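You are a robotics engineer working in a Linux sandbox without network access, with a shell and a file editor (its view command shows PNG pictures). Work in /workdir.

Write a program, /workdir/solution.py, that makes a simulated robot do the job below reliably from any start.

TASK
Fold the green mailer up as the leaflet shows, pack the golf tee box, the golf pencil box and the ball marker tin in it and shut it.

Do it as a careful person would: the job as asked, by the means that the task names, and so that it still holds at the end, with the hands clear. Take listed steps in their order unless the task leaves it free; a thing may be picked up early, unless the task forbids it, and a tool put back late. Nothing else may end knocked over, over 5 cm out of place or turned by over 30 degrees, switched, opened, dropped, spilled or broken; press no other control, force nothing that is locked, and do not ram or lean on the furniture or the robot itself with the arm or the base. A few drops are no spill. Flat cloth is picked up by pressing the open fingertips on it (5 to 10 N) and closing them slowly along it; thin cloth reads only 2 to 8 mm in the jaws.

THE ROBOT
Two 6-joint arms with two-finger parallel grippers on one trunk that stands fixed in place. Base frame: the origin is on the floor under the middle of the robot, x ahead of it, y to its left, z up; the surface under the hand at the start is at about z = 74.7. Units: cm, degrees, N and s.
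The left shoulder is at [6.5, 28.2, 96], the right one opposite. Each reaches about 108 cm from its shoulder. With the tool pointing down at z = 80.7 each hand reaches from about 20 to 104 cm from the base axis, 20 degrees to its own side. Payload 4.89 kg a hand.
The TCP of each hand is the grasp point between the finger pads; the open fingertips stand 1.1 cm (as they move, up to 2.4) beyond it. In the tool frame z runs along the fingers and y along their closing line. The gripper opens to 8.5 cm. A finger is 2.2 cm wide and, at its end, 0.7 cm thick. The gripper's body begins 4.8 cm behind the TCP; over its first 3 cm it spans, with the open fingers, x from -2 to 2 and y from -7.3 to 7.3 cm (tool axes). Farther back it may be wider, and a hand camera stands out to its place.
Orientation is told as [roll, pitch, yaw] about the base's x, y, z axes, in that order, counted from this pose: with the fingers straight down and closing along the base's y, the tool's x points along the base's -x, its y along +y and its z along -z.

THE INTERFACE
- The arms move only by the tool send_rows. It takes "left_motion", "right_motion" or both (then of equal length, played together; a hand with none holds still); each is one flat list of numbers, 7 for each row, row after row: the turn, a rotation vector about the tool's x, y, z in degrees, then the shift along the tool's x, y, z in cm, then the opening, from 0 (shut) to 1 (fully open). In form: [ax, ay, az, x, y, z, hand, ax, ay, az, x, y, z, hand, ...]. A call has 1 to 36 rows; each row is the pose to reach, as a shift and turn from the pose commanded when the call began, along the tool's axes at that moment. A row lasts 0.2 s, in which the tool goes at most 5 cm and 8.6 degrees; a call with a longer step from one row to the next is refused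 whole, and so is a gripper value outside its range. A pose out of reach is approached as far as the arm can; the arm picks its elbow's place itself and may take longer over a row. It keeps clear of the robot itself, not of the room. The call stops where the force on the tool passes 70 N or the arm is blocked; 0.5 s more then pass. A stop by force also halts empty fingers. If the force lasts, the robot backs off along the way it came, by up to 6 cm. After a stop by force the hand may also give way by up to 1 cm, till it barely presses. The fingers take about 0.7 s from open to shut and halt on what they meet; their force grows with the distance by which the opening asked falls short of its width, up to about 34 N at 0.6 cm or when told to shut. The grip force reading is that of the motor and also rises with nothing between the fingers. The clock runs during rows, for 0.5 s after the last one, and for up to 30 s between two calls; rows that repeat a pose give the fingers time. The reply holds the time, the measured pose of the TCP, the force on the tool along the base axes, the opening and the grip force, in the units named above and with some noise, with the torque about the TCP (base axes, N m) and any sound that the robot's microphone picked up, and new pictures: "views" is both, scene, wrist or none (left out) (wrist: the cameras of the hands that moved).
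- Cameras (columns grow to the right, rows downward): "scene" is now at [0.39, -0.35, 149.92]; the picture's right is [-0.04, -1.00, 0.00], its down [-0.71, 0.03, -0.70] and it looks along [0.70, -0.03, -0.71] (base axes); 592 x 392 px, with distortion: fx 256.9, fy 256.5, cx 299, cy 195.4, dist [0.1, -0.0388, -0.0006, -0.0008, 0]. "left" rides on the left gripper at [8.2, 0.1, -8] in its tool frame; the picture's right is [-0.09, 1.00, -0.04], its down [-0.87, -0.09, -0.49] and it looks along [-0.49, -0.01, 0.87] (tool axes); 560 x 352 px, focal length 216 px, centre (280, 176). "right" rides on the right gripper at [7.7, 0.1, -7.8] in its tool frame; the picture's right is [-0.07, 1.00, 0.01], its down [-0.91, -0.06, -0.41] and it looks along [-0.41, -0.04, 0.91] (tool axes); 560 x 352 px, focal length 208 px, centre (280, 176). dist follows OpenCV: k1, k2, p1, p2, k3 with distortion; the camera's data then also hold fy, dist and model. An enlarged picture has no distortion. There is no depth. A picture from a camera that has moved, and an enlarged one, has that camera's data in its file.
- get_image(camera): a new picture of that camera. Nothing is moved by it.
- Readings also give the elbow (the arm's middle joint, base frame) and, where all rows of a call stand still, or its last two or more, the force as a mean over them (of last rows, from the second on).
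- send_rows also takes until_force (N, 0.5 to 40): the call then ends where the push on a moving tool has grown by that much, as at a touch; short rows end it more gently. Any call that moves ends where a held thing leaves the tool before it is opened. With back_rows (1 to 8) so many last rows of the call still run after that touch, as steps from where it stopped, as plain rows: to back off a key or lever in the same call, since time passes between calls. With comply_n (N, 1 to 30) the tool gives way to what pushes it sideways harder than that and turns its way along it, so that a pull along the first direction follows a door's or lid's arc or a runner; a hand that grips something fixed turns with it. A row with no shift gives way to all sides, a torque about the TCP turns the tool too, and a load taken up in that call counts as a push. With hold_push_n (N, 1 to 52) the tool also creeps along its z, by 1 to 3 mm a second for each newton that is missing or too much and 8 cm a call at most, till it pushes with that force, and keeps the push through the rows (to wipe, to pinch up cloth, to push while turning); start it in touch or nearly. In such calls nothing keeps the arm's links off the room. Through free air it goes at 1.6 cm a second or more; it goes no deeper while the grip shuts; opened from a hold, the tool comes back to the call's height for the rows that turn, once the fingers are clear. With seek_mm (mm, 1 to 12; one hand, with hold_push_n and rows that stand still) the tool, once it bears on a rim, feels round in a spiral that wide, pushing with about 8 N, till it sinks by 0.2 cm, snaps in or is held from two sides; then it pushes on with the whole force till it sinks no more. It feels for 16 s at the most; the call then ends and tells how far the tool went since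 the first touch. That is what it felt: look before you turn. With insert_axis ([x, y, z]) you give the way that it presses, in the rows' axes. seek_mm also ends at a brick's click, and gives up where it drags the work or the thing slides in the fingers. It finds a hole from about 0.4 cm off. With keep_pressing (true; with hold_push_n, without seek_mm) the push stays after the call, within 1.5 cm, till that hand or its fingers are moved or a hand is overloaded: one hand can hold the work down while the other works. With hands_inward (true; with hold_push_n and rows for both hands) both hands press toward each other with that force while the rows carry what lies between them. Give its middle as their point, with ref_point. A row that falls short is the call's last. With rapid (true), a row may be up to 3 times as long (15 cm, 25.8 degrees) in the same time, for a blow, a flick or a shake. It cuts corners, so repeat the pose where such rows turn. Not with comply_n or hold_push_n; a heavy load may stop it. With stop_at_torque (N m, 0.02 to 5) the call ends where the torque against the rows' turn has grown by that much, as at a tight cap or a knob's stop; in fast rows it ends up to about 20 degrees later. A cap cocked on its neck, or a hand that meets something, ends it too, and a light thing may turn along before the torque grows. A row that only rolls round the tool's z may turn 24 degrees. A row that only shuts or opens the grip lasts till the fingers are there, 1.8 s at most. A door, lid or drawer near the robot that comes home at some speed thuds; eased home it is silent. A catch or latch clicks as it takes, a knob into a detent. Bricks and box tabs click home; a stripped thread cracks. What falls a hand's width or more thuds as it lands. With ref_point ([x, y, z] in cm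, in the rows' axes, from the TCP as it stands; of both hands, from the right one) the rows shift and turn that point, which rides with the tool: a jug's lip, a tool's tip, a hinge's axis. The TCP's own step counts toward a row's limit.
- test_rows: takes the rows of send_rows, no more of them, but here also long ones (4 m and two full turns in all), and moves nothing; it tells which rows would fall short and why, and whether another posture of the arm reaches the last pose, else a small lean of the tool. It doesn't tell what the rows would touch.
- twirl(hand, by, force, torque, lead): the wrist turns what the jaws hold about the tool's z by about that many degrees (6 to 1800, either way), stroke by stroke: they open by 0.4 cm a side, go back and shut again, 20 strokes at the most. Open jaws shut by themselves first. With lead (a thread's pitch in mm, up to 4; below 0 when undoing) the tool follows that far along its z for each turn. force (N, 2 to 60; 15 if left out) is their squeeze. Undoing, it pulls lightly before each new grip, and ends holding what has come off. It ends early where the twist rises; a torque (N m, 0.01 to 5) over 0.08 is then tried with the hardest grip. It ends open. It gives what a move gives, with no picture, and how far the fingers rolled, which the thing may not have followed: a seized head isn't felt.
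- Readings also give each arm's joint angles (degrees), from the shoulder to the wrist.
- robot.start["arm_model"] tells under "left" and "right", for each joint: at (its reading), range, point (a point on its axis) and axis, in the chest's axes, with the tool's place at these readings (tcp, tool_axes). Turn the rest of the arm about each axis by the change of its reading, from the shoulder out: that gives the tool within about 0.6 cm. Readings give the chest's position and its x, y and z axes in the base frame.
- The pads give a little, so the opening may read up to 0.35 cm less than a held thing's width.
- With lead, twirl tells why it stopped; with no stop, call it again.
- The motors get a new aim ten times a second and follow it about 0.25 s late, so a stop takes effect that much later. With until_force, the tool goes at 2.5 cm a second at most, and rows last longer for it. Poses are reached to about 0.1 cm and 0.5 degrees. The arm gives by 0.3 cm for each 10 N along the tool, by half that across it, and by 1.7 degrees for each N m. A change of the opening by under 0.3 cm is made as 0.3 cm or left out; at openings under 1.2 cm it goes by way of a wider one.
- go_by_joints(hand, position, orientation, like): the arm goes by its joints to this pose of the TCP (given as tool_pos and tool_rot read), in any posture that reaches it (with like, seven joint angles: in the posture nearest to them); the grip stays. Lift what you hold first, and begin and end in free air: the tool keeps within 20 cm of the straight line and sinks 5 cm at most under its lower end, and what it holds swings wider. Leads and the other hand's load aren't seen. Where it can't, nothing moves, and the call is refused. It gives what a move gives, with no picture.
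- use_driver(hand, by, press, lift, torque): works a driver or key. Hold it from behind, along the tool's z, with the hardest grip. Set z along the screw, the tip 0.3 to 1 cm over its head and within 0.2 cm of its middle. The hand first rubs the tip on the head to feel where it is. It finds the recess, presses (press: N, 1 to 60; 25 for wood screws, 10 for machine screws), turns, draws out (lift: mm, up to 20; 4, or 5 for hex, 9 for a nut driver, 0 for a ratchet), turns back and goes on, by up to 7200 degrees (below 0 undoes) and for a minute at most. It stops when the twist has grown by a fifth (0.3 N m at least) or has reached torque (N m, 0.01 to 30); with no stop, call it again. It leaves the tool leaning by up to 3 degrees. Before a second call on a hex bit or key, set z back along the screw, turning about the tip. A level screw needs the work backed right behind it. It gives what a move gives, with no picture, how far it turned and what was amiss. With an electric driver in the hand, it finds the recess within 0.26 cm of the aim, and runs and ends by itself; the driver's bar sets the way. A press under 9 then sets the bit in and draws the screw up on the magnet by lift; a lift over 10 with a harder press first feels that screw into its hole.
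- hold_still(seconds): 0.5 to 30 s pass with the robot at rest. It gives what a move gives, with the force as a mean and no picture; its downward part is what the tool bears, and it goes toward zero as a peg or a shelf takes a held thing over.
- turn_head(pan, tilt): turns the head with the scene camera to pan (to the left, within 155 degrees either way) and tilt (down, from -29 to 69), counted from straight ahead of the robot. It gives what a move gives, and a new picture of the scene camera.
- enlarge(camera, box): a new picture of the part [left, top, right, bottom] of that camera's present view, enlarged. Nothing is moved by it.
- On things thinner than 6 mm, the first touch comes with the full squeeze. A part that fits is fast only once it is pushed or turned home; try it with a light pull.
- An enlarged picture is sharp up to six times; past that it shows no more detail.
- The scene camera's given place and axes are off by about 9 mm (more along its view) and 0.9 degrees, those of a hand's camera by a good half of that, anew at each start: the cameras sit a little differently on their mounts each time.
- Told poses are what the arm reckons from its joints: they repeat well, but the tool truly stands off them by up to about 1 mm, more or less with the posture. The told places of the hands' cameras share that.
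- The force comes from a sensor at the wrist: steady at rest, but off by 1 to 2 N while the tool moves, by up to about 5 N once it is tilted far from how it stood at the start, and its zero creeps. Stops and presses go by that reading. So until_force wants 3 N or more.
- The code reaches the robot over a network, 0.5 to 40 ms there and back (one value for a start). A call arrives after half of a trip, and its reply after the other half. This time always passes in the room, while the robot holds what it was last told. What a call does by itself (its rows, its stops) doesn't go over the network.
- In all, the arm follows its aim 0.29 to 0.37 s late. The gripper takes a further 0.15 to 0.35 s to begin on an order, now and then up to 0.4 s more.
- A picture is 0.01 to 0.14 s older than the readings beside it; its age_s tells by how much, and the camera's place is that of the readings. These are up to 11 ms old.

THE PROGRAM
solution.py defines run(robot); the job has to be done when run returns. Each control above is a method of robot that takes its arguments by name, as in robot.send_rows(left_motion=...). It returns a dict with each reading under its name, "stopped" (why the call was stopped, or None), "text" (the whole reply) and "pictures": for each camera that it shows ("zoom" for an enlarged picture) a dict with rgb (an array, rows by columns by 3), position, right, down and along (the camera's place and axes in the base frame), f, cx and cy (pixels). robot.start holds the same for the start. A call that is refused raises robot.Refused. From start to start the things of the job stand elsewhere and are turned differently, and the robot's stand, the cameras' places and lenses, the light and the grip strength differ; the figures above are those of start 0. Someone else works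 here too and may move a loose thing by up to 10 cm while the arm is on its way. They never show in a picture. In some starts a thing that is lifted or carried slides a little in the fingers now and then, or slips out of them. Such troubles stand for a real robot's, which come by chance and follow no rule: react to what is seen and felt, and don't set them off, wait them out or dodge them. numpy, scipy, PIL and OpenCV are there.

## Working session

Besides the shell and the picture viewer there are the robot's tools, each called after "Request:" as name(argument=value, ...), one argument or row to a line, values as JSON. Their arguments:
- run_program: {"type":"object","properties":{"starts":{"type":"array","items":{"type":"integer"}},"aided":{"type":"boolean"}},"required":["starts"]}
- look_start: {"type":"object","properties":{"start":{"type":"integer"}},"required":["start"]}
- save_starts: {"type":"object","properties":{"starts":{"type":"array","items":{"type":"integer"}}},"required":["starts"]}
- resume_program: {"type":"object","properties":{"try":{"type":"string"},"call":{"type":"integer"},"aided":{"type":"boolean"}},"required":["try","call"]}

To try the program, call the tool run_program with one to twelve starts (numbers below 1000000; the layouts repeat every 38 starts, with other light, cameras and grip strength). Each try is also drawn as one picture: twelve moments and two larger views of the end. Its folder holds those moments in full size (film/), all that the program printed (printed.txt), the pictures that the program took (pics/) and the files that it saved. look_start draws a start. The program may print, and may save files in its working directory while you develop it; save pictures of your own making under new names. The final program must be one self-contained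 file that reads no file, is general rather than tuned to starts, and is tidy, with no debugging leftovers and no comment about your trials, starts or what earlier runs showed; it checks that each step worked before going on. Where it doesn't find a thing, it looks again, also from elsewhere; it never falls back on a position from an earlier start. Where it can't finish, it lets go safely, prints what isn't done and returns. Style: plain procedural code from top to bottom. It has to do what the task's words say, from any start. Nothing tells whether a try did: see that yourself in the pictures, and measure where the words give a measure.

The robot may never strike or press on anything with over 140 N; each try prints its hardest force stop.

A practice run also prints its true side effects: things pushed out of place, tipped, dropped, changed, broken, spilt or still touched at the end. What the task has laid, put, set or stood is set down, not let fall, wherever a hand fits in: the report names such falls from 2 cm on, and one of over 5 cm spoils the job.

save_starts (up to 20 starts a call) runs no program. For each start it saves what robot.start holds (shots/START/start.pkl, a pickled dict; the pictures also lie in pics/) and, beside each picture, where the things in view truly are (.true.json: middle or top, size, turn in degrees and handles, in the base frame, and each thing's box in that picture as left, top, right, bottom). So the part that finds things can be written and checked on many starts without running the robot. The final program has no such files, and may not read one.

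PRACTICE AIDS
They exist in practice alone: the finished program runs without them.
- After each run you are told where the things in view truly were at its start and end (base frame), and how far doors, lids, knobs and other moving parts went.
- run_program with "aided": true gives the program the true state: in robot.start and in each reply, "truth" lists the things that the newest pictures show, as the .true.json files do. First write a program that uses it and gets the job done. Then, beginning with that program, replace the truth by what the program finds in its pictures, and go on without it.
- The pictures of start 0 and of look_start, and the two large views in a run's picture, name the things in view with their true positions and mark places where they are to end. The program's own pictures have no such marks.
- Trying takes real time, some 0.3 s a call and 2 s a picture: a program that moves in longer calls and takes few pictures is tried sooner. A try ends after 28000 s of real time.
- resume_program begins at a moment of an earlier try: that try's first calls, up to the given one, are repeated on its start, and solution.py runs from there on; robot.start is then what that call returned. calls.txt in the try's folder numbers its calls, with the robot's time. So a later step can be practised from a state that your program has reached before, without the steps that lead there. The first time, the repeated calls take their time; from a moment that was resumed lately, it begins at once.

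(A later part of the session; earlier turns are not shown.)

```bash
cd /workdir && cp solution.py dev/final_v4.py && rm -rf dev/src_v4 && cp -r src dev/src_v4 && sed -n 1,520p solution.py
```

```text
"""Fold the green mailer, pack the three golf things in it and shut it.

Places on the mailer are given in its own frame: u to its right, v to its back and z up
from the table, with the origin under the middle of its base. Units are cm, degrees and N.
"""
import itertools
import re

import cv2
import numpy as np
from scipy.spatial.transform import Rotation

HANDS = ('left', 'right')
SIDE = {'left': -1, 'right': 1}
OTHER = {'left': 'right', 'right': 'left'}
OUTWARD = {'left': 180, 'right': 0}
UP = np.array([0.0, 0.0, 1.0])
DOWN = np.diag([-1.0, 1.0, -1.0])
OPEN = 8.5
CARD = 0.3

state = {}   # the robot, its newest readings and the pose last commanded to each hand
model = {}   # the mailer's place, its fold angles and the cameras' mounting errors


# ---------------------------------------------------------------- geometry

def turn(vector):
    return cv2.Rodrigues(np.radians(np.asarray(vector, float)))[0]


def turn_x(angle):
    return turn([angle, 0, 0])


def turn_y(angle):
    return turn([0, angle, 0])


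def turn_z(angle):
    return turn([0, 0, angle])


def cos_sin(angle):
    return np.cos(np.radians(angle)), np.sin(np.radians(angle))


def to_base(points, place=model):
    return np.asarray(points, float) @ turn_z(place['yaw']).T + [place['x'], place['y'], place['z']]


def to_mailer(points):
    return (np.asarray(points, float) - to_base([0, 0, 0])) @ turn_z(model['yaw'])


def tip_length(width):
    """How far the fingertips stand beyond the TCP at this opening."""
    return np.sqrt(5.715 ** 2 - (width / 2 - 0.544) ** 2) - 3.25


def tip_reach(tool, direction, half=(1.1, 0.42)):
    """How far the end face of the shut fingers extends from its middle in this direction."""
    return np.abs(tool.T @ direction)[:2] @ half


def aim(closing, toward=0, lean=0):
    """Tool axes that close along one azimuth, with the wrist leaning toward another."""
    c, s = cos_sin(toward)
    return turn([-s * lean, c * lean, 0]) @ turn_z(closing - 90) @ DOWN


def pose(tip, tool, width=0, offset=(0, 0, 0)):
    """Hand pose that puts the point between the fingertips (plus a tool offset) at a mailer place."""
    axes = turn_z(model['yaw']) @ tool
    return to_base(tip) - axes @ (UP * tip_length(width) + offset), axes, width


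def swing_twist(axes):
    """Split tool axes into a lean (a level rotation vector) and a turn about the upright."""
    wrist = -axes[:, 2]
    level = np.cross(UP, wrist)
    size = np.linalg.norm(level)
    swing = level / max(size, 1e-9) * np.degrees(np.arctan2(size, wrist[2]))
    rest = turn(-swing) @ axes @ DOWN
    return swing + UP * np.degrees(np.arctan2(rest[1, 0], rest[0, 0]))


# ---------------------------------------------------------------- motion

def measured(hand):
    reading = state['reading']
    axes = Rotation.from_euler('xyz', reading[hand + '_tool_rot'], degrees=True).as_matrix() @ DOWN
    return np.array(reading[hand + '_tool_pos'], float), axes


def opening(hand):
    return state['reading'][hand + '_grip_width']


def force(hand):
    return np.array(state['reading'][hand + '_contact_force']) @ turn_z(model['yaw'])


def fingertip(hand):
    position, axes = measured(hand)
    return to_mailer(position + axes[:, 2] * tip_length(opening(hand)))


def wait(seconds):
    state['reading'] = state['robot'].hold_still(seconds=seconds)


def in_rows(paths, step, spin):
    """Cut the hands' paths into equally many rows of limited length and turn."""
    rows = {hand: [] for hand in paths}
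    last = {hand: state[hand] for hand in paths}
    for index in range(max(len(path) for path in paths.values())):
        legs, count = {}, 1
        for hand, path in paths.items():
            goal = path[min(index, len(path) - 1)]
            start, end = (np.r_[p[0], swing_twist(p[1]), p[2]] for p in (last[hand], goal))
            change = end - start
            swing = np.hypot(change[3], change[4])
            angle = 1.05 * (0.6 * swing + max(abs(change[5]), 0.4 * swing))
            count = max(count, int(np.ceil(max(np.linalg.norm(change[:3]) / step, angle / spin))))
            legs[hand], last[hand] = (start, end), goal
        for hand, (start, end) in legs.items():
            for q in np.linspace(start, end, count + 1)[1:]:
                rows[hand].append((q[:3], turn([q[3], q[4], 0]) @ turn_z(q[5]) @ DOWN, q[6]))
    return rows


def check_pinch():
    """A pinch on the card ends when the fingers are opened; losing it before that is an error."""
    hand = state['pinching']
    if hand and (state[hand][2] > 0 or opening(hand) < 0.1):
        state['pinching'] = None
        if state[hand][2] == 0:
            raise RuntimeError('the card slipped out of the fingers')


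def move(paths, step=4.0, spin=8.0, **options):
    """Play a list of poses for one or both hands. True if the move ended early at a touch."""
    whole = in_rows(paths, step, spin)
    to_go = max(map(len, whole.values()))
    while to_go:
        rows = in_rows({hand: whole[hand][-to_go:] for hand in whole}, 1.01 * step, 1.01 * spin)
        motions = {}
        for hand in rows:
            origin, frame, _ = state[hand]
            motions[hand + '_motion'] = [
                float(value) for position, axes, width in rows[hand][:36]
                for value in (*Rotation.from_matrix(frame.T @ axes).as_rotvec(degrees=True),
                              *(position - origin) @ frame, np.clip(width / OPEN, 0, 1))]
        reading = state['reading'] = state['robot'].send_rows(**motions, **options)
        state['clicks'] += sum(line.count('click') for line in reading['text'].split('\n') if 'heard' in line)
        # A call ends at a stop and at a row that falls short; the next one starts from where the hands then are.
        stop = reading['stopped']
        last_row = re.search(r'in row (\d+)', stop) if stop else re.search(r'out of reach.*?row (\d+)', reading['text'])
        done = int(last_row[1]) if last_row else 36
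        for hand in HANDS:
            if hand in rows:
                state[hand] = rows[hand][:done][-1]
            if stop or hand + ' hand out of reach' in reading['text']:
                whole.setdefault(hand, [state[hand]])
                state[hand] = (*measured(hand), state[hand][2])
        check_pinch()
        if stop and 'held thing left' not in stop:
            if 'until_force' in options:
                return True
            raise RuntimeError('a move was ' + stop)
        rest = max(len(rows[hand][done:]) for hand in rows)
        to_go = min(max(rest, 1), to_go) if stop else min(rest, to_go - 1)
    return False


def go(hand, *path, **options):
    return move({hand: path}, **options)


def lookout(hand):
    """Resting pose beside and above the mailer, from which the hand's camera sees all of it."""
    return pose([SIDE[hand] * 21, 0, 26], aim(180, OUTWARD[hand], 32))


def park():
    move({hand: [lookout(hand)] for hand in HANDS})


# ---------------------------------------------------------------- the mailer's shape

def mirrored(half):
    return half + [(-u, v) for u, v in half[::-1]]


def make_panels():
    """Each panel of the flat blank: its parent, a point on its crease, its folding axis, its outline."""
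    panels = {
        'base': (None, (0, 0), (0, 0), mirrored([(8.83, -5.65), (8.83, 5.65)])),
        'front wall': ('base', (0, -5.65), (-1, 0), mirrored([(8.5, -12.92), (8.5, -5.65)])),
        'back wall': ('base', (0, 5.65), (1, 0), mirrored([(8.5, 5.65), (8.5, 12.93)])),
        'lid': ('back wall', (0, 12.93), (1, 0), mirrored([(7.7, 12.93), (7.7, 23.9)])),
        'tuck': ('lid', (0, 23.9), (1, 0), mirrored([(7.17, 23.9), (7.17, 28.4), (6.5, 29.9), (5.1, 30.45)]))}
    ear = [(8.5, 6.03), (13.1, 6.03), (13.5, 6.43), (13.5, 11.15), (11.05, 12.5), (8.5, 12.68)]
    wing = [(7.7, 13.15), (8.65, 13.27), (9.7, 13.62), (10.8, 14.3), (11.95, 15.25), (13.3, 16.85),
            (13.86, 17.9), (13.86, 21.0), (7.7, 23.25)]
    for hand, sign in SIDE.items():
        for name, parent, outline in (
                ('front ear', 'front wall', [(u, -v) for u, v in ear]),
                ('back ear', 'back wall', ear),
                ('outer wall', 'base', [(8.83, -5.73), (16.13, -5.73), (16.13, 5.73), (8.83, 5.73)]),
                ('wall top', hand + ' outer wall', [(16.13, -5.3), (16.81, -5.3), (16.81, 5.3), (16.13, 5.3)]),
                ('inner wall', hand + ' wall top', [(16.81, -5.3), (23.7, -4.98), (23.7, 4.98), (16.81, 5.3)]),
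                ('wing', 'lid', wing)):
            outline = [(sign * u, v) for u, v in outline]
            panels[hand + ' ' + name] = (parent, outline[0], (0, -sign), outline)
    return panels


PANELS = make_panels()


def make_mesh():
    """Per panel the corners of both faces and the border lines; and the cut edges in short pieces."""
    corners, borders, pieces, facing, owner = [], [], [], [], []
    for index, (name, (_, _, _, outline)) in enumerate(PANELS.items()):
        outline = np.array(outline)
        creases = [p for other, p in PANELS.items() if p[0] and name in (other, p[0])]
        lines = []
        for a, b in zip(outline, np.roll(outline, -1, 0)):
            normal = np.array([b[1] - a[1], a[0] - b[0]]) / np.linalg.norm(b - a)
            normal *= np.sign(normal @ (a - outline.mean(0)))
            lines.append([*normal, -normal @ a])
            if any(abs(normal @ axis) + abs(normal @ (a - crease)) < 0.01 for _, crease, axis, _ in creases):
                continue
            cuts = np.linspace(a, b, int(np.linalg.norm(b - a) / 1.5) + 2)
            for p, q in zip(cuts, cuts[1:]):
                pieces.append([[*p, 0], [*q, 0], [*q, CARD], [*p, CARD]])
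                facing.append([*normal, 0])
                owner.append(index)
        corners.append([[*p, z] for p in np.resize(outline, (9, 2)) for z in (0, CARD)])
        borders.append(np.resize(lines, (9, 3)))
    return [np.array(part) for part in (corners, borders, pieces, facing, owner)]


CORNERS, BORDERS, PIECES, FACING, OWNER = make_mesh()


def panel_frames(place):
    """Turns and shifts that carry the flat panels to where they stand in the base frame."""
    frames = {None: (turn_z(place['yaw']), to_base([0, 0, 0], place))}
    for name, (parent, crease, axis, _) in PANELS.items():
        fold = turn(np.array([*axis, 0]) * place.get(name, 0))
        hinge = np.array([*crease, CARD / 2])
        axes, shift = frames[parent]
        frames[name] = axes @ fold, axes @ (hinge - fold @ hinge) + shift
    return [np.array([frames[name][part] for name in PANELS]) for part in (0, 1)]


# ---------------------------------------------------------------- cameras

def mounting(camera):
    return [(camera, index) for index in range(6)]


def eye(view, place=model):
    """Position and axes (right, down, along) of a picture's camera, less its mounting error."""
    axes = np.column_stack([view['right'], view['down'], view['along']])
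    error = [place.get(key, 0) for key in mounting(view['camera'])]
    return view['position'] + axes @ error[:3], axes @ turn(error[3:])


def project(view, points, place=model):
    position, axes = eye(view, place)
    local = (points - position) @ axes
    flat = local[..., :2] / np.maximum(local[..., 2:], 0.5)
    if view.get('dist') is not None:
        square = np.minimum((flat ** 2).sum(-1, keepdims=True), 3)
        flat = flat * (1 + view['dist'][0] * square + view['dist'][1] * square ** 2)
    return flat * [view['f'], view.get('fy', view['f'])] + [view['cx'], view['cy']]


def resample(view, image, points):
    """The image's values at a grid of points in the base frame; zero outside the picture."""
    return cv2.remap(image, project(view, points).astype(np.float32), None, cv2.INTER_LINEAR)


def as_view(camera, picture):
    """Add 'green' (1 on the card, -1 elsewhere) and 'known' (0 where the robot may hide it)."""
    red, green, blue = cv2.split(cv2.GaussianBlur(picture['rgb'].astype(np.float32), (0, 0), 0.7))
    tint = (green - red) / (green + red + 20)
    level = np.clip((tint - state.get(camera + ' tint', 0.075)) / 0.06, -1, 1)
    known = (blue < 1.08 * green) | (red > green)
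    known &= (np.maximum(red, green) > 70) | (level > 0.99) | (red > 1.5 * blue + 10)
    known = known.astype(np.float32)
    return dict(picture, camera=camera, tint=tint, green=level * known, known=known)


def learn_colours(view):
    """Set the camera's limit between card and table from a view in which the mailer is placed."""
    card = draw(view, model, view['green'].shape[::-1]) > 0
    known = view['known'] > 0
    if min((card & known).sum(), (~card & known).sum()) > 500:
        inside, outside = (np.median(view['tint'][part & known]) for part in (card, ~card))
        state[view['camera'] + ' tint'] = np.clip(0.6 * inside + 0.4 * outside, 0.02, 0.17)


def take_picture(camera):
    return as_view(camera, state['robot'].get_image(camera=camera)['pictures'][camera])


def zoom(camera, points, margin=0.12):
    """An enlarged picture round these points, or the whole picture if they are out of view."""
    view = dict(state['lens'][camera])
    if camera in HANDS:
        (position, axes), (position_then, axes_then) = measured(camera), view['hand']
        change = axes @ axes_then.T
        view.update({key: change @ view[key] for key in ('right', 'down', 'along')},
                    position=position + change @ (view['position'] - position_then))
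    pixels = project(view, np.reshape(points, (-1, 3)))
    pad = margin * np.ptp(pixels, axis=0).max()
    box = np.clip([pixels.min(0) - pad, pixels.max(0) + pad], 0, view['rgb'].shape[1::-1])
    if (box[1] - box[0]).min() < 20:
        return take_picture(camera)
    reply = state['robot'].enlarge(camera=camera, box=[int(value) for value in box.ravel()])
    return as_view(camera, reply['pictures']['zoom'])


# ---------------------------------------------------------------- finding the mailer

PLACE = ['x', 'y', 'yaw']


def here():
    return np.array([model[key] for key in PLACE])


def card_corners(place=model):
    axes, shift = panel_frames(place)
    return CORNERS @ axes.transpose(0, 2, 1) + shift[:, None]


def draw(view, place, size):
    """How the mailer would look in this view: 1 on its green faces, -1 on cut edges and elsewhere."""
    axes, shift = panel_frames(place)
    position = eye(view, place)[0]
    pieces = PIECES @ axes[OWNER].transpose(0, 2, 1) + shift[OWNER, None]
    toward = np.einsum('nij,nj,ni->n', axes[OWNER], FACING, position - pieces[:, 0]) > 0
    pieces, owner = pieces[toward], OWNER[toward]
    ends = (pieces.mean(1) - shift[:, None]) @ axes
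    rays = (position - shift[:, None]) @ axes - ends
    along = (CARD / 2 - ends[..., 2]) / (rays[..., 2] + 1e-9)
    hits = ends + rays * along[..., None]
    hits[..., 2] = 1
    hidden = ((hits @ BORDERS.transpose(0, 2, 1)).max(2) < 0.1) & (along > 0) & (along < 1)
    hidden[owner, np.arange(len(owner))] = False

    def fine(points):
        return np.round((project(view, points, place) * 2 + 0.5) * 16).astype(np.int32)

    image = np.zeros(np.multiply(view['green'].shape, 2), np.uint8)
    for corners in fine(CORNERS @ axes.transpose(0, 2, 1) + shift[:, None]):
        cv2.fillConvexPoly(image, cv2.convexHull(corners), 255, shift=4)
    for piece in fine(pieces[~hidden.any(0)]):
        cv2.fillConvexPoly(image, piece, 0, shift=4)
    image = cv2.resize(image, view['green'].shape[::-1], interpolation=cv2.INTER_AREA)
    return cv2.resize(image, size, interpolation=cv2.INTER_AREA).astype(np.float32) / 127.5 - 1


def agreement(views, place):
    """Green seen on the drawn mailer less other colours seen on it, as a share of all green seen."""
    score = sum(((draw(view, place, view['green'].shape[::-1]) + 1) / 2 * view['green']).sum() for view in views)
    return score / (1 + sum(np.maximum(view['green'], 0).sum() for view in views))


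def spread(key):
    """How far a value may plausibly lie from its last estimate, and a change that just shows."""
    if key in PANELS:
        return 15, 0.3
    if isinstance(key, tuple):
        return (1.0 if key[0] == 'scene' else 0.5), 0.05
    return (10, 0.15) if key == 'yaw' else (5, 0.05)


def fit(views, place, keys, scales=(16, 16, 8, 8, 4, 4, 2, 2, 2)):
    """Adjust the named values, from coarse to fine, until the drawn mailer matches the pictures."""
    first = np.array([place.get(key, 0) for key in keys], float)
    sigma, nudge = np.array([spread(key) for key in keys]).T
    values = first.copy()
    for scale in scales:
        place = {**place, **dict(zip(keys, values))}
        normal, pull = np.diag(1 / sigma ** 2), (first - values) / sigma ** 2
        for view in views:
            size = tuple(max(4, side // scale) for side in view['green'].shape[::-1])
            known, green = (cv2.resize(view[part], size, interpolation=cv2.INTER_AREA) for part in ('known', 'green'))

            def misfit(change):
                return cv2.GaussianBlur(known * draw(view, {**place, **change}, size) - green, (3, 3), 0).ravel()

            error = misfit({})
            slopes = np.zeros((len(keys), error.size), np.float32)
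            for index, (key, step) in enumerate(zip(keys, nudge * scale)):
                if not isinstance(key, tuple) or key[0] == view['camera']:
                    slopes[index] = (misfit({key: place[key] + step}) - misfit({key: place[key] - step})) / (2 * step)
            weighted = slopes / (1 + error ** 2 * 4 / scale)
            normal += weighted @ slopes.T
            pull -= weighted @ error
        values += np.clip(np.linalg.solve(normal, pull), -4 * nudge * scale, 4 * nudge * scale)
    return {**place, **dict(zip(keys, values))}


def table_grid():
    """Points a centimetre apart at table height; rows run along x and columns along y."""
    x, y = np.mgrid[0:140, -70:100]
    return np.dstack([x, y, np.full(x.shape, model['z'])])


def footprint(place, grid):
    """The cells of the grid that the mailer covers, seen from above."""
    image = np.zeros(grid.shape[:2], np.uint8)
    for corners in card_corners(place):
        cells = np.round((corners - grid[0, 0])[:, 1::-1] * 16).astype(np.int32)
        cv2.fillConvexPoly(image, cv2.convexHull(cells), 1, shift=4)
    return image


def search_blank(view):
    """The best place for the flat blank anywhere on the table, and how well it matches there."""
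    grid = table_grid()
    seen = cv2.copyMakeBorder(resample(view, view['green'], grid), *[34] * 4, cv2.BORDER_CONSTANT)
    best = (-np.inf, {})
    for yaw in range(-270, 90, 6):
        shape = footprint(dict(zip('xyz', grid[34, 34]), yaw=yaw), grid[:69, :69]).astype(np.float32)
        _, score, _, (column, row) = cv2.minMaxLoc(cv2.matchTemplate(seen, shape / shape.sum(), cv2.TM_CCORR))
        if score > best[0]:
            best = score, dict(zip('xyz', grid[row, column]), yaw=yaw)
    return best


def find_blank():
    """Take the hands out of the way and find the flat blank; returns the head camera's view."""
    move({'left': [(np.array([48.0, 46, 106]), DOWN, 0)], 'right': [(np.array([48.0, -38, 106]), DOWN, 0)]})
    for pan, tilt in ((4, 50), (25, 50), (-15, 50), (4, 66)):
        view = as_view('scene', state['robot'].turn_head(pan=pan, tilt=tilt)['pictures']['scene'])
        state['lens']['scene'] = view
        score, place = search_blank(view)
        if score > 0.45:
            model.update(fit([view], {**model, **place}, PLACE, (4, 2, 2)))
            learn_colours(view)
            return view
    raise RuntimeError('the flat mailer was not found')


def calibrate():
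    """Work out the cameras' mounting errors from the flat blank, seen from two poses of each hand."""
    move({hand: [pose([SIDE[hand] * 19, 7, 21], aim(180 + 90 * SIDE[hand], OUTWARD[hand], 15))] for hand in HANDS})
    wait(0.5)
    views = [take_picture(hand) for hand in HANDS]
    park()
    wait(0.5)
    views += [zoom(camera, card_corners()) for camera in ('scene', *HANDS)]
    model.update(follow(views, model))
    for view in views[2:]:
        learn_colours(view)
    views = [as_view(view['camera'], view) for view in views]
    model.update(fit(views, model, PLACE + mounting('scene') + mounting('left') + mounting('right')))


def follow(views, place):
    """The mailer's place in these views, also where it has been moved by a hand's width."""
    best = fit(views, place, PLACE, (32, 16, 16, 8))
    if np.hypot(best['x'] - place['x'], best['y'] - place['y']) > 3:
        guesses = [fit(views, {**best, 'yaw': best['yaw'] + change}, PLACE, (32, 32, 16, 16, 8, 8)) for change in (-30, 0, 30)]
        best = max(guesses, key=lambda guess: agreement(views, guess))
    return best


def measure(changed, margin):
    """Fit the mailer's place and folds to pictures from the head and the lookouts; returns how well they agree."""
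    park()
    wait(0.5)
    folds = [name for name, (parent, *_) in PANELS.items()
             if name not in state['locked'] and (name in changed or max(abs(model[name]), abs(model.get(parent, 0))) > 5)]
    guesses = [model, {**model, **{name: 0 for name in changed}}]
    views = [zoom(camera, [card_corners(guess) for guess in guesses], margin) for camera in ('scene', *HANDS)]
    best = max(guesses + [follow(views, guess) for guess in guesses], key=lambda guess: agreement(views, guess))
    for scales in ((8, 8, 4), (4, 4, 2, 2)):
        for name in changed:
            best = max(({**best, name: angle} for angle in range(-30, 116, 3)), key=lambda guess: agreement(views, guess))
        best = fit(views, best, PLACE + folds, scales)
    model.update(best)
    return agreement(views, model)


def look(*changed):
    """Measure the mailer, in wider pictures if it is not where it was; changed names the folds just worked on."""
    before = here()
    if measure(changed, 0.12) < 0.55:
        model.update(zip(PLACE, before))
        measure(changed, 0.6)
    elif np.linalg.norm((here() - before)[:2]) < 4:
        return
    if measure(changed, 0.12) < 0.4:
        raise RuntimeError('the mailer was not found again')


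def confirm_place(hand):
    """Check with the free hand's camera that the mailer was not moved before it was held."""
    view = zoom(hand, card_corners())
    seen = fit([view], model, PLACE, (16, 16, 8, 4, 4))
    if np.hypot(seen['x'] - model['x'], seen['y'] - model['y']) > 1 or abs(seen['yaw'] - model['yaw']) > 4:
        raise RuntimeError('the mailer has moved')


# ---------------------------------------------------------------- sliding the blank into reach

# For each stage of the work: the (x, y, yaw) that suits the arms best and its leeway, the outline that card and
# hands need on the table, the points that must lie on the table, and the outermost places of each wrist.
STAGES = {
    'walls': dict(
```

```bash
cd /workdir && sed -n 520,1020p solution.py
```

```text
    'walls': dict(
        best=(62, 19, -90), leeway=(8, 4, 5),
        room=[(14, -13), (24, -5), (26, 0), (24, 5), (14, 7), (14, 21), (7, 31), (-7, 31), (-24, 25), (-24, -5), (-14, -13)],
        footing=[(-9, -6), (9, -6), (1, -14), (4, -14)],
        left=[(-25, 22), (-42, 12)], right=[(3, -10), (10, -1), (33, 0)]),
    'sides': dict(
        best=(60, 17, -88), leeway=(6, 6, 5),
        room=[(25, -11), (25, 11), (18, 15), (-30, 13), (-36, -2), (-25, -11)],
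        footing=[(-12, -7), (12, -7)],
        left=[(-42, 9), (-42, -9)], right=[(4, -1), (29, 14), (42, -9)]),
    'lid': dict(
        best=(60, 12, -90), leeway=(6, 5, 5),
        room=[(15, -11), (19, 15), (-28, 12), (-28, -9)],
        footing=[(-9, -7), (9, -7)],
        left=[(-42, 9), (1, 12), (1, -22)], right=[(-8, -4), (42, 9)])}


def signed_distance(mask):
    mask = mask.astype(np.uint8)
    return cv2.distanceTransform(mask, cv2.DIST_L2, 5) - cv2.distanceTransform(1 - mask, cv2.DIST_L2, 5)


def map_table(view):
    """For each cell of the table grid: how far it lies inside the table's edge and from other things."""
    grid = table_grid()
    red, green, blue = cv2.split(np.log(resample(view, view['rgb'], grid).astype(np.float32) + 10))
    colour = np.dstack([red - blue, green - (red + blue) / 2, green])
    from_blank = -signed_distance(footprint(model, grid))
    wood = np.median(colour[(from_blank > 2) & (from_blank < 8)], axis=0)
    warmth, hue, light = cv2.split(colour - wood)
    bare = (warmth > -0.06 - 0.25 * abs(wood[0])) & (np.abs(hue) < 0.08 + 0.3 * abs(wood[1])) | (from_blank < 1.5)
    top = cv2.morphologyEx((bare & (light > -0.2) | (from_blank < 0)).astype(np.uint8), cv2.MORPH_OPEN, np.ones((5, 5)))
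    _, labels = cv2.connectedComponents(top | (from_blank < 2.5))
    patch = (labels == labels.flat[from_blank.argmin()]) & (top > 0) & (from_blank > 2.5)
    table = np.zeros(top.shape, np.uint8)
    cv2.fillConvexPoly(table, cv2.convexHull(cv2.findNonZero((patch | (from_blank < -2)).astype(np.uint8))), 1)
    inside = signed_distance(table)
    things = cv2.morphologyEx((~bare & (inside > 2)).astype(np.uint8), cv2.MORPH_OPEN, np.ones((3, 3)))
    return inside, signed_distance(things == 0)


def carried(points, places):
    """Where points of the blank lie in the base frame for each (x, y, yaw) of places."""
    places = np.asarray(places, float)[..., None, :]
    c, s = cos_sin(places[..., 2])
    u, v = np.asarray(points, float).T
    return np.stack([places[..., 0] + c * u - s * v, places[..., 1] + s * u + c * v], -1)


def shortfall(field, points, places, wanted):
    """By how much the least value of a table map under these points of the blank stays below wanted."""
    cells = np.clip(np.round(carried(points, places) - table_grid()[0, 0, :2]).astype(int), 0, np.subtract(field.shape, 1))
    return np.maximum(0, wanted - field[cells[..., 0], cells[..., 1]].min(-1))


def from_shoulder(hand, points, places):
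    return np.linalg.norm(carried(points, places) - [6, -42 * SIDE[hand]], axis=-1)


def overreach(stage, places):
    """By how much a wrist would be too far from its shoulder, too near to it or too near to the other arm."""
    radii = np.concatenate([from_shoulder(hand, STAGES[stage][hand], places) for hand in HANDS], -1)
    crossing = carried([(3.6, -31 if stage == 'walls' else -18)], places)[..., 0, :] @ [-1, 1]
    return np.maximum(0, np.max([radii.max(-1) - 89, 30.5 - radii.min(-1), crossing - 1], axis=0))


def place_cost(stage, places):
    """How ill each (x, y, yaw) suits a stage of the work: for the arms, the other things and the table's edge."""
    needs = STAGES[stage]
    inside, clearance = state['map']
    offset = np.array(places, float) - needs['best']
    offset[..., 2] -= 0.4 * offset[..., 0]
    border = np.linspace(needs['room'], np.roll(needs['room'], 1, 0), 8).reshape(-1, 2)
    room = np.r_[border, 0.55 * border[::3]]
    return (((offset / needs['leeway']) ** 2).sum(-1) + 12 * overreach(stage, places) ** 2
            + 2 * shortfall(clearance, room, places, 3) ** 2 + 3 * shortfall(inside, needs['footing'], places, 3) ** 2)


def choose_place(stage):
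    places = np.mgrid[42:77, 0:37, -104:-69:2].reshape(3, -1).T.astype(float)
    cost = place_cost(stage, places)
    if stage != 'walls':
        outline = to_mailer(card_corners()[:, ::2].reshape(-1, 3))
        for way in np.linspace(here(), places, 6)[1:-1]:
            cost += shortfall(state['map'][1], np.unique(outline[outline[:, 2] < 3, :2].round(), axis=0), way, 1.5) ** 2
    return places[cost.argmin()]


def plan_slide(goal, inside, clearance):
    """Places through which the blank goes to the goal, turning by 45 degrees at most between two."""
    start = here()
    vias = start + np.mgrid[-16:17:4, -16:17:4, 0:1.1:0.25].reshape(3, -1).T * [1, 1, goal[2] - start[2]]
    vias[:, :2] += (goal - start)[:2] / 2
    ways = np.concatenate([np.linspace(start, vias, 8)[1:], np.linspace(vias, goal, 8)[1:]])
    cost = (shortfall(clearance, PIECES[:, 0, :2], ways, 2) ** 2 + shortfall(inside, [(0, 0)], ways, 9) ** 2).sum(0)
    via = vias[(cost + (((vias - (start + goal) / 2) / [8, 8, 30]) ** 2).sum(1)).argmin()]
    stops = [start, goal] if np.allclose(via, (start + goal) / 2) else [start, via, goal]
    return [place for a, b in zip(stops, stops[1:]) for place in np.linspace(a, b, int(abs(b[2] - a[2]) / 45) + 2)[1:]]


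def choose_corners(way, inside, clearance):
    """Fingertip places in two opposite inner corners of the outline that stay side by side on this way."""
    pairs = [[(-11.7, 13.5), (11.7, 13.5)]]
    for u, v in ((14.28, 6.88), (11.7, 13.5), (8.45, 24.4)):
        pairs += [[(-14.28, -6.88), (u, v)], [(-u, v), (14.28, -6.88)]]

    def cost(pair):
        apart = -np.diff(carried(pair, way), axis=1)[:, 0]
        radii = np.array([from_shoulder(hand, [corner], way) for hand, corner in zip(HANDS, pair)])
        return (max(0, 24 - apart[:, 1].min()) + 0.1 * np.abs(apart[:, 0]).max()
                + 2 * max(0, radii.max() - 86) + 6 * max(0, 35 - radii.min())
                + 3 * shortfall(inside, pair, way[0], 5) + 3 * shortfall(clearance, pair, way[0], 6))

    return np.array(min(pairs, key=cost))


def slide_to(goal, inside, clearance):
    """Two fingertips touch the table, which tells its height, close in on the blank and slide it."""
    def between(place, z, gap):
        axes = turn_z(place[2]) @ aim(180)
        return {hand: [(np.array([*spot, model['z'] + z + tip_length(0)]), axes, 0)]
                for hand, spot in zip(HANDS, carried(corners + outward * gap, place))}

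    def follow_on(*stops, **options):
        move({hand: [between(*stop)[hand][0] for stop in stops] for hand in HANDS}, **options)

    before = here()
    corners = choose_corners(np.linspace(before, goal, 12), inside, clearance)
    outward = np.sign(corners) * [(1.3, 0.2) if abs(v - 13.5) < 1 else (0.8, 0.8) for _, v in corners]
    follow_on((before, 19, 2))
    wait(0.5)
    views = [take_picture(hand) for hand in HANDS]
    model.update(fit(views, follow(views, model), PLACE + ['z']))
    start = here()
    follow_on((start, 10, 2), (start, 3.5, 2))
    heights = []
    for hand in HANDS:
        if move({hand: between(start, -2, 2)[hand]}, step=0.25, until_force=4):
            heights.append(fingertip(hand)[2])
            move({hand: between(start, heights[-1] + 0.5, 2)[hand]})
    if not heights:
        raise RuntimeError('the fingers did not reach the table')
    model['z'] += min(heights)
    follow_on((start, 0.03, 2), (start, 0.03, 0), (start, 0.03, 0), step=0.5)
    follow_on(*[(place, 0.03, 0) for place in np.linspace(start, goal, 12)], step=0.8)
    model.update(zip(PLACE, goal))
    follow_on((goal, 0.03, 1), (goal, 1, 1), (goal, 16, 1))


def place_blank():
    inside, clearance = state['map'] = map_table(find_blank())
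    goal = choose_place('walls')
    for _ in range(4):
        try:
            for place in plan_slide(goal, inside, clearance):
                slide_to(place, inside, clearance)
        except RuntimeError as trouble:
            print('slide the blank: %s' % trouble)
            let_go()
        find_blank()
        if np.all(np.abs(here() - goal) < (4, 4, 6)):
            break
    calibrate()
    state['map'] = map_table(state['lens']['scene'])


# ---------------------------------------------------------------- holding the mailer

def press_on(hand, spot, tool, push):
    """Hold the mailer down with the shut fingers."""
    tip = spot + UP * tip_reach(tool, UP)
    go(hand, pose(tip - tool[:, 2] * 14, tool))
    if go(hand, pose(tip + UP * 0.6, tool), until_force=15):
        raise RuntimeError('something is in the way of the holding hand')
    zero, goal = force(hand), tip - UP * push * 0.035
    for _ in range(3):
        go(hand, pose(goal, tool), step=0.4)
        error = force(hand) - zero - UP * push
        if np.abs(error).max() < 3:
            break
        goal = goal + np.clip(error / [45, 45, 22], -0.6, 0.6)
    if abs(fingertip(hand)[2] - tip[2]) > 0.6:
        raise RuntimeError('the holding hand missed the card')
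    state['pressed'] = tip, tool


def lift_off(hand):
    tip, tool = state['pressed']
    go(hand, *[pose(tip + UP * z, tool) for z in (-0.6, 0, 0.6)], pose(tip - tool[:, 2] * 14, tool))


def on_front_wall(hand, u=4.4, width=0, wall=90, up=0, roll=0):
    """The hand pinching the front wall; roll tips the whole blank about its edge on the hand's side."""
    sign = SIDE[hand]
    tilt, tip_over, pivot = turn_x(90 - wall), turn_y(sign * roll), np.array([sign * 24, 0, 0])
    tip = [sign * u, -5.65, CARD / 2 + up] + tilt @ (UP * 4.3)
    tool = aim(180 + 90 * sign, OUTWARD[hand], np.interp(u, (2.6, 4.4), (4, 12)))
    return pose(pivot + tip_over @ (tip - pivot), tip_over @ tilt @ tool, width)


def confirm_pinch(hand, part):
    if not 0.1 < opening(hand) < 0.7:
        raise RuntimeError('the %s is not between the fingers' % part)
    state['pinching'] = hand


def pinch_front_wall(hand, u=4.4):
    wall = np.clip(model['front wall'], 50, 100)
    go(hand, pose([SIDE[hand] * 10, -13, 20], aim(180 + 90 * SIDE[hand]), 4), on_front_wall(hand, u, 4, wall, 6), step=3)
    if go(hand, on_front_wall(hand, u, 4, wall), until_force=8):
        raise RuntimeError('the fingers did not get over the front wall')
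    go(hand, *[on_front_wall(hand, u, width, wall) for width in (2.5, 1.3, 0, 0, 0)])
    confirm_pinch(hand, 'front wall')
    return wall


def release_front_wall(hand, u=4.4, wall=90):
    go(hand, *[on_front_wall(hand, u, width, wall) for width in (0, 2, 4)], on_front_wall(hand, u, 4, wall, 6),
       pose([SIDE[hand] * 8, -12, 17], aim(180 + 90 * SIDE[hand]), 4), step=3)


def drag_to(goal):
    """Slide the mailer over the table by its front wall."""
    way = np.linspace(here(), goal, 6)
    hand = 'right' if from_shoulder('right', [(4, -6)], way).max() < 89 else 'left'
    wall = pinch_front_wall(hand, 2.6)
    for place in way[1:]:
        model.update(zip(PLACE, place))
        go(hand, on_front_wall(hand, 2.6, wall=wall), step=1)
    release_front_wall(hand, 2.6, wall)


def against(point, normal, tool, gap=0):
    """Shut fingers touching a panel at this point of its mid-plane, to push it along the normal."""
    return pose(point - normal * (CARD / 2 + gap + tip_reach(tool, normal)), tool)


def finger_against(point, normal, tool, width, gap=0):
    """The same for one finger of the open hand."""
    back = CARD / 2 + gap + tip_reach(tool, normal, (1.1, 0.21))
    return pose(point - normal * back, tool, width, (0, width / 2 + 0.21, 0))


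# ---------------------------------------------------------------- folding the tray

def hook_front_edge(push):
    """One pad presses on the front wall's edge, lifts it by friction and rolls in underneath."""
    upright = aim(270)

    def at(depth, z, yaw=4, roll=-2, lean=2, corner=1.1, rise=0):
        tool = turn_x(lean) @ turn_z(-yaw) @ turn_y(roll) @ upright
        v = -5.65 + depth - np.sqrt(7.27 ** 2 - min(z, 4) ** 2)
        return pose([3.6 - corner, v, z], tool, OPEN, upright.T @ [-corner, -OPEN / 2, rise])

    go('right', at(-2, 8), at(-1, 1.5), at(-0.8, 0.6))
    zero = force('right')
    for z in (-0.1, -0.25, -0.4):
        go('right', at(-0.8, z), step=0.3)
        load = (force('right') - zero)[2]
        if load > 1:
            break
    z += (load - 0.7) / 22
    for depth in push / 25 + 0.2 * np.arange(5):
        go('right', at(depth, z), step=0.3)
        load = (zero - force('right'))[1]
        if load > push / 2:
            break
    else:
        raise RuntimeError("the finger did not meet the front wall's edge")
    depth += (push - load) / 22
    go('right', at(depth + 0.04, z + 0.45, 4, 3), at(depth + 0.08, z + 0.9, 4, 18),
       at(depth + 0.1, z + 1.0, -4, 18, 6, -1.1, 0.7), at(depth + 0.12, z + 1.3, -4, 8, 25, -1.1, 0.7),
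       at(depth + 0.22, z + 1.5, -3, 0, 48, -1.1, 0.7), at(depth + 0.08, z + 2.2, 0, 0, 48, -1.1, 1.8),
       step=0.4, spin=4)


def fold_front_wall(attempt):
    def push(angle):
        c, s = cos_sin(angle)
        r = np.interp(angle, (25, 60), (5.8, 5.3))
        tool = turn_x(np.interp(angle, (25, 120), (48, 5))) @ turn_y(np.interp(angle, (25, 70), (0, 14))) @ aim(270)
        return finger_against([3.6, -5.65 - r * c, CARD / 2 + r * s], np.array([0, s, c]), tool,
                              np.interp(angle, (30, 100), (OPEN, 4.5)), np.interp(angle, (25, 50), (0.6, 0)))

    press_on('left', [-2.5, 2.5, CARD], aim(135, 135, 22), 30)
    confirm_place('right')
    if model['front wall'] < 22:
        hook_front_edge((7, 8.5, 6)[attempt % 3])
    else:
        go('right', pose([3.6, -19, 8], turn_x(48) @ aim(270), OPEN))
    go('right', *[push(angle) for angle in range(25, 146, 10)], push(148), step=1)
    wait(10)
    go('right', *[push(angle) for angle in range(135, 54, -10)], pose([5, -8, 15], aim(270, 0, 14), 8), step=2)
    lift_off('left')
    model['front wall'] = 78


def fold_back_wall(attempt):
    def jaw(u, z, width=OPEN):
        return pose([u, 26.5, z], aim(195, 195, 55), width, (0, width / 2, 0))

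    def lever(angle, u=-5.2):
        c, s = cos_sin(angle)
        tool = aim(np.interp(angle, (0, 90), (195, 90)), np.interp(angle, (12, 60), (195, 180)), 45)
        return finger_against([u, 5.65 + 20.6 * c, CARD / 2 + 20.6 * s], np.array([0, -s, c]), tool, OPEN,
                              np.interp(angle, (0, 70), (1.5, 0)))

    def push(angle, r=20.6, u=-4.5):
        c, s = cos_sin(angle)
        toward = np.interp(angle, (12, 50), (195, 180))
        tool = turn_x(-np.interp(angle, (100, 130), (0, 12))) @ aim(toward, toward, np.interp(angle, (90, 130), (55, 30)))
        return against([u, 5.65 + r * c, CARD / 2 + r * s], np.array([0, -s, c]), tool)

    if model['back wall'] < 22:
        if model['front wall'] < 60:
            fold_front_wall(attempt)
            look('front wall')
        # Tip the blank by its front wall so that a finger gets under the tuck, then break the crease.
        wall = pinch_front_wall('right')
        go('left', jaw(-9, 12), jaw(-8.5, 1.3))
        go('right', on_front_wall('right', wall=wall, roll=12), step=1.5)
        go('left', jaw(-5.1, 1.3), step=2)
        go('right', on_front_wall('right', wall=wall - 5), step=1.5)
        go('left', *[jaw(-5.1, 1.3, width) for width in np.linspace(8, 2, 12)])
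        release_front_wall('right', wall=wall - 5)
        press_on('right', [3, -0.5, CARD], aim(270, 0, 18), 20)
        go('left', *[jaw(-5.1, 1.3, width) for width in np.linspace(2.5, OPEN, 12)])
        go('left', *[lever(angle) for angle in range(12, 73, 6)], step=2)
        go('left', *[lever(angle) for angle in range(66, 23, -6)], lever(24, -16), step=2.5)
        lift_off('right')
    else:
        go('left', push(24, u=-22))
    press_on('right', [14.8, 0, CARD], aim(180, 0, 42), 25)
    go('left', *[push(14, u=-11)] * 3, push(14), *[push(angle) for angle in range(20, 131, 10)], push(130, 8, -3), step=2.5)
    go('left', *[push(angle, 7, -3) for angle in (140, 148, 154)], step=0.5)
    wait(30)
    go('left', push(135, 7, -3), push(125, 9, -3), *[push(angle) for angle in range(125, 74, -10)], push(75, u=-20), step=2.5)
    lift_off('right')
    model['back wall'] = 86


def fold_ears(hand, attempt):
    sign = SIDE[hand]

    def push(end, angle, gap=0, out=0):
        c, s = cos_sin(angle)
        r = np.interp(angle, (40, 90), (4.0, 3.6))
        tool = turn_z(-sign * np.interp(angle, (60, 140), (0, 12 * (end > 0)))) @ aim(180, OUTWARD[hand], 56)
        point = [sign * (8.5 + r * c + out), end * (5.65 - r * s), 1.8 + 0.6 * out]
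        return against(point, np.array([-sign * s, -end * c, 0]), tool, gap)

    pinch_front_wall(OTHER[hand])
    go(OTHER[hand], on_front_wall(OTHER[hand]), on_front_wall(OTHER[hand], up=-0.3), step=0.5)
    for end, name in ((-1, hand + ' front ear'), (1, hand + ' back ear')):
        go(hand, push(end, 0, 2.5, 7), push(end, 0, 2.5))
        go(hand, *[push(end, angle) for angle in range(0, 151, 10)], step=1)
        wait(8)
        go(hand, *[push(end, angle) for angle in range(140, 49, -15)], push(end, 50, 0, 7), step=2)
        model[name] = 85
    release_front_wall(OTHER[hand])


def side_folds(hand):
    return [hand + ' outer wall', hand + ' wall top', hand + ' inner wall']


def straighten_back_wall(hand):
    """Nudge the back wall upright, as its ears would else stand in the way of the wall top."""
    def push(gap, out=0):
        tool = turn_z(SIDE[hand] * 12) @ aim(180, OUTWARD[hand], 56)
        return against([SIDE[hand] * (7 + out), 5.65, 4 + 0.6 * out], np.array([0, -1, 0]), tool, gap)

    go(hand, push(2, 10), push(2))
    go(hand, push(-0.4), step=0.4)
    go(hand, push(1), step=0.3)
    go(hand, push(1.5, 10), push(0, 16))


def roll_side_over(hand):
    """Tip the blank so that the fingers get under the flap, raise the outer wall and roll the inner wall over the ears."""
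    sign, holder = SIDE[hand], OTHER[hand]

    def rod(u, z):
        return pose([sign * u, -2, z], aim(180, OUTWARD[hand], 55))

    def push(u, z, r, angle, lean, v=-2, gap=0):
        c, s = cos_sin(angle)
        return against([sign * (u + r * c), v, z + r * s], np.array([-sign * s, 0, c]), aim(180, OUTWARD[hand], lean), gap)

    go(hand, rod(26.5, 10), rod(26.5, 4))
    if model[hand + ' outer wall'] < 25:
        go(holder, on_front_wall(holder, roll=11), step=1.5)
    go(hand, rod(21, 4), step=2)
    go(holder, on_front_wall(holder, up=-0.3), step=1)
    go(hand, *[push(8.83, CARD / 2, 12.6, angle, np.interp(angle, (40, 90), (55, 40)), gap=np.interp(angle, (0, 40), (1.5, 0)))
               for angle in range(30, 91, 6)], step=1.5)
    go(hand, *[push(8.83 - 0.43 * t, 8.1 - 0.2 * t, 4.8, 90 + 90 * t, 40 - 30 * t, 1.5 * t - 2)
               for t in np.linspace(1 / 9, 1, 9)], step=1)


def fold_side(hand, attempt):
    sign, holder = SIDE[hand], OTHER[hand]

    def jaws(inner, outer, z, lean=0):
        return pose([sign * (inner + outer) / 2, lean * 0.15 - 0.5, z], aim(180, 270, lean), outer - inner)

    def outer_finger(u, z):
        return pose([sign * u, -0.5, z], aim(180, OUTWARD[hand], 55), OPEN, (0, -sign * OPEN / 2, 0))

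    pinch_front_wall(holder)
    go(holder, on_front_wall(holder), step=0.5)
    if not state['locked']:
        straighten_back_wall(hand)
    if model[hand + ' wall top'] + model[hand + ' inner wall'] < 50:
        roll_side_over(hand)
        go(hand, *[jaws(3.6, outer, 8.2) for outer in [*np.linspace(4.5, 12, 10), 12, 12]])
        go(hand, *[jaws(4, 12, 6.6)] * 2, *[jaws(4.1, outer, 6) for outer in np.linspace(11.5, 9.1, 6)], step=0.4)
    else:
        go(hand, outer_finger(20, 9), outer_finger(18, 4), outer_finger(12, 4), outer_finger(9.3, 5.5), jaws(4.1, 9.2, 6),
           step=1, spin=5)
    model.update(zip(side_folds(hand), (50, 38, 65)))
    # Squeeze both walls together and draw the tabs down into their slots; at last the palm presses on the wall top.
    go(hand, jaws(5.3, 9.1, 4.3, 8), jaws(6.6, 9.1, 3.2, 20), step=0.4)
    state['clicks'] = 0
    go(hand, jaws(7.05, 9.05, 3.4, 20), jaws(7.45, 9.05, 3.7, 20), jaws(7.75, 9.05, 4, 20), *[jaws(8.49, 8.49, 4.2, 20)] * 3)
    if not 0.7 < opening(hand) < 2.3:
        raise RuntimeError('the walls and ears are not between the fingers')
    for z, slack in ((2, 0), (1.2, 0), (0.6, 0), (0.6, 0.55), (0, 0.55), (-0.5, 0.55), (-1, 0.55)):
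        go(hand, *[jaws(8.49 - slack, 8.49 + slack, z, 20)] * 2, step=0.25)
        if state['clicks'] >= 2 or slack and np.linalg.norm(force(hand)) > 48:
            break
    go(hand, *[jaws(7.5, 9.5, 2.8, 20)] * 3, jaws(7.5, 9.5, 10, 20))
    if state['clicks']:
        state['locked'].update({'front wall': 90, 'back wall': 90, hand + ' front ear': 90, hand + ' back ear': 90})
        state['locked'].update(zip(side_folds(hand), (89.6, 84, 95)))
        model.update(state['locked'])
        go(hand, *[pose([sign * 8.3, 0, 8.8], aim(180, 270, 12))] * 4)
        go(hand, pose([sign * 8.3, 0, 6.6], aim(180, 270, 12)), step=0.2)
    go(hand, pose([sign * 8.3, 0, 13], aim(180, 270, 12)), step=1)
    go(hand, lookout(hand))
    release_front_wall(holder)


# ---------------------------------------------------------------- finding the golf things

TIN, TEES, PENCILS = 'ball marker tin', 'golf tee box', 'golf pencil box'
SIZES = {TIN: (5.0, 5.0, 1.7), TEES: (8.7, 4.6, 1.8), PENCILS: (9.4, 3.4, 1.6)}
WORDS = {TEES: (('GOLF', 0.08, 0.49), ('TEES', 0.535, 0.92)), PENCILS: (('GOLF', 0.08, 0.39), ('PENCILS', 0.425, 0.92))}
LEAST_SCORE = {TIN: 0.85, TEES: 0.65, PENCILS: 0.7}
TRAY_FLOOR, TRAY_RIM = 0.5, 1.0


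def slant(view, point):
    """The way from a point toward a picture's camera for each cm of height."""
    sight = eye(view)[0] - point
    return sight / sight[2]


def top_face(name, sight, plain):
    """A box's printed words and stripe or its plain outline, or the tin's outline along this slant of sight."""
    face = np.zeros((200, 200), np.uint8)
    if plain:
        return cv2.rectangle(face, (30, 30), (169, 169), 255, -1)
    if name == TIN:
        foot = 100 + np.clip(sight[:2], -1.5, 1.5) * [1, -1] * 70 * SIZES[TIN][2] / SIZES[TIN][0]
        return cv2.line(face, (100, 100), (int(foot[0]), int(foot[1])), 255, 140)
    face[144:158] = 255
    for word, start, end in WORDS[name]:
        ink = cv2.putText(np.zeros((80, 400), np.uint8), word, (5, 60), cv2.FONT_HERSHEY_SIMPLEX, 2, 255, 7)
        left, top, width, height = cv2.boundingRect(ink)
        area = face[47:93, int(200 * start):int(200 * end)]
        area[:] = cv2.resize(ink[top:top + height, left:left + width], area.shape[::-1], interpolation=cv2.INTER_AREA)
    return face


def marks(name, view, grid, cell, plain):
    """The same kind of marks as the picture shows them on a level grid; outlines at several limits of colour."""
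    red, green, blue = cv2.split(cv2.GaussianBlur(resample(view, view['rgb'], grid).astype(np.float32), (3, 3), 0))
    window = np.ones((int(0.7 / cell) | 1,) * 2)
    if plain or name == TIN:
        colour, limits = {
            TIN: ((blue - np.maximum(red, 0.85 * green)) / (blue + red + 30), (-0.01, 0.06, 0.13, 0.22)),
            TEES: (np.min([red, blue, red + blue - green], 0) / (np.max([red, green, blue], 0) + 15), (0.5, 0.6, 0.7, 0.78)),
            PENCILS: ((np.minimum(red, green) - blue) / (green + blue + 30), (0.13, 0.19, 0.26, 0.34, 0.45))}[name]
        colour = cv2.morphologyEx(colour, cv2.MORPH_CLOSE, window)
        return [3 * np.clip(colour - limit, 0, 0.06) for limit in limits]
    paper, paper_blue = (cv2.morphologyEx(channel, cv2.MORPH_CLOSE, window) for channel in (red, blue))
    yellow = paper - paper_blue
    right_colour = yellow > 30 if name == PENCILS else yellow < 0.3 * (paper + paper_blue + 80)
    return [np.minimum((paper - red) / (paper + 20), 0.3) * right_colour]


def match(name, view, middle, reach, yaws, scales, cell, plain=False):
    """The best place for a thing's top near middle for each of these turns and sizes, the best one first."""
    half = reach + 6.5
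    down, along = np.mgrid[-half:half:cell, -half:half:cell]
    grain = 0.012 * (np.indices(down.shape).sum(0) % 2).astype(np.float32)
    size = np.array(SIZES[name][:2]) / (0.7 if plain or name == TIN else 1) / cell
    full = top_face(name, slant(view, middle), plain).astype(np.float32)
    faces = [cv2.GaussianBlur(cv2.resize(full, tuple(np.round(size * scale).astype(int)), interpolation=cv2.INTER_AREA),
                              (0, 0), 1.3) for scale in scales]
```

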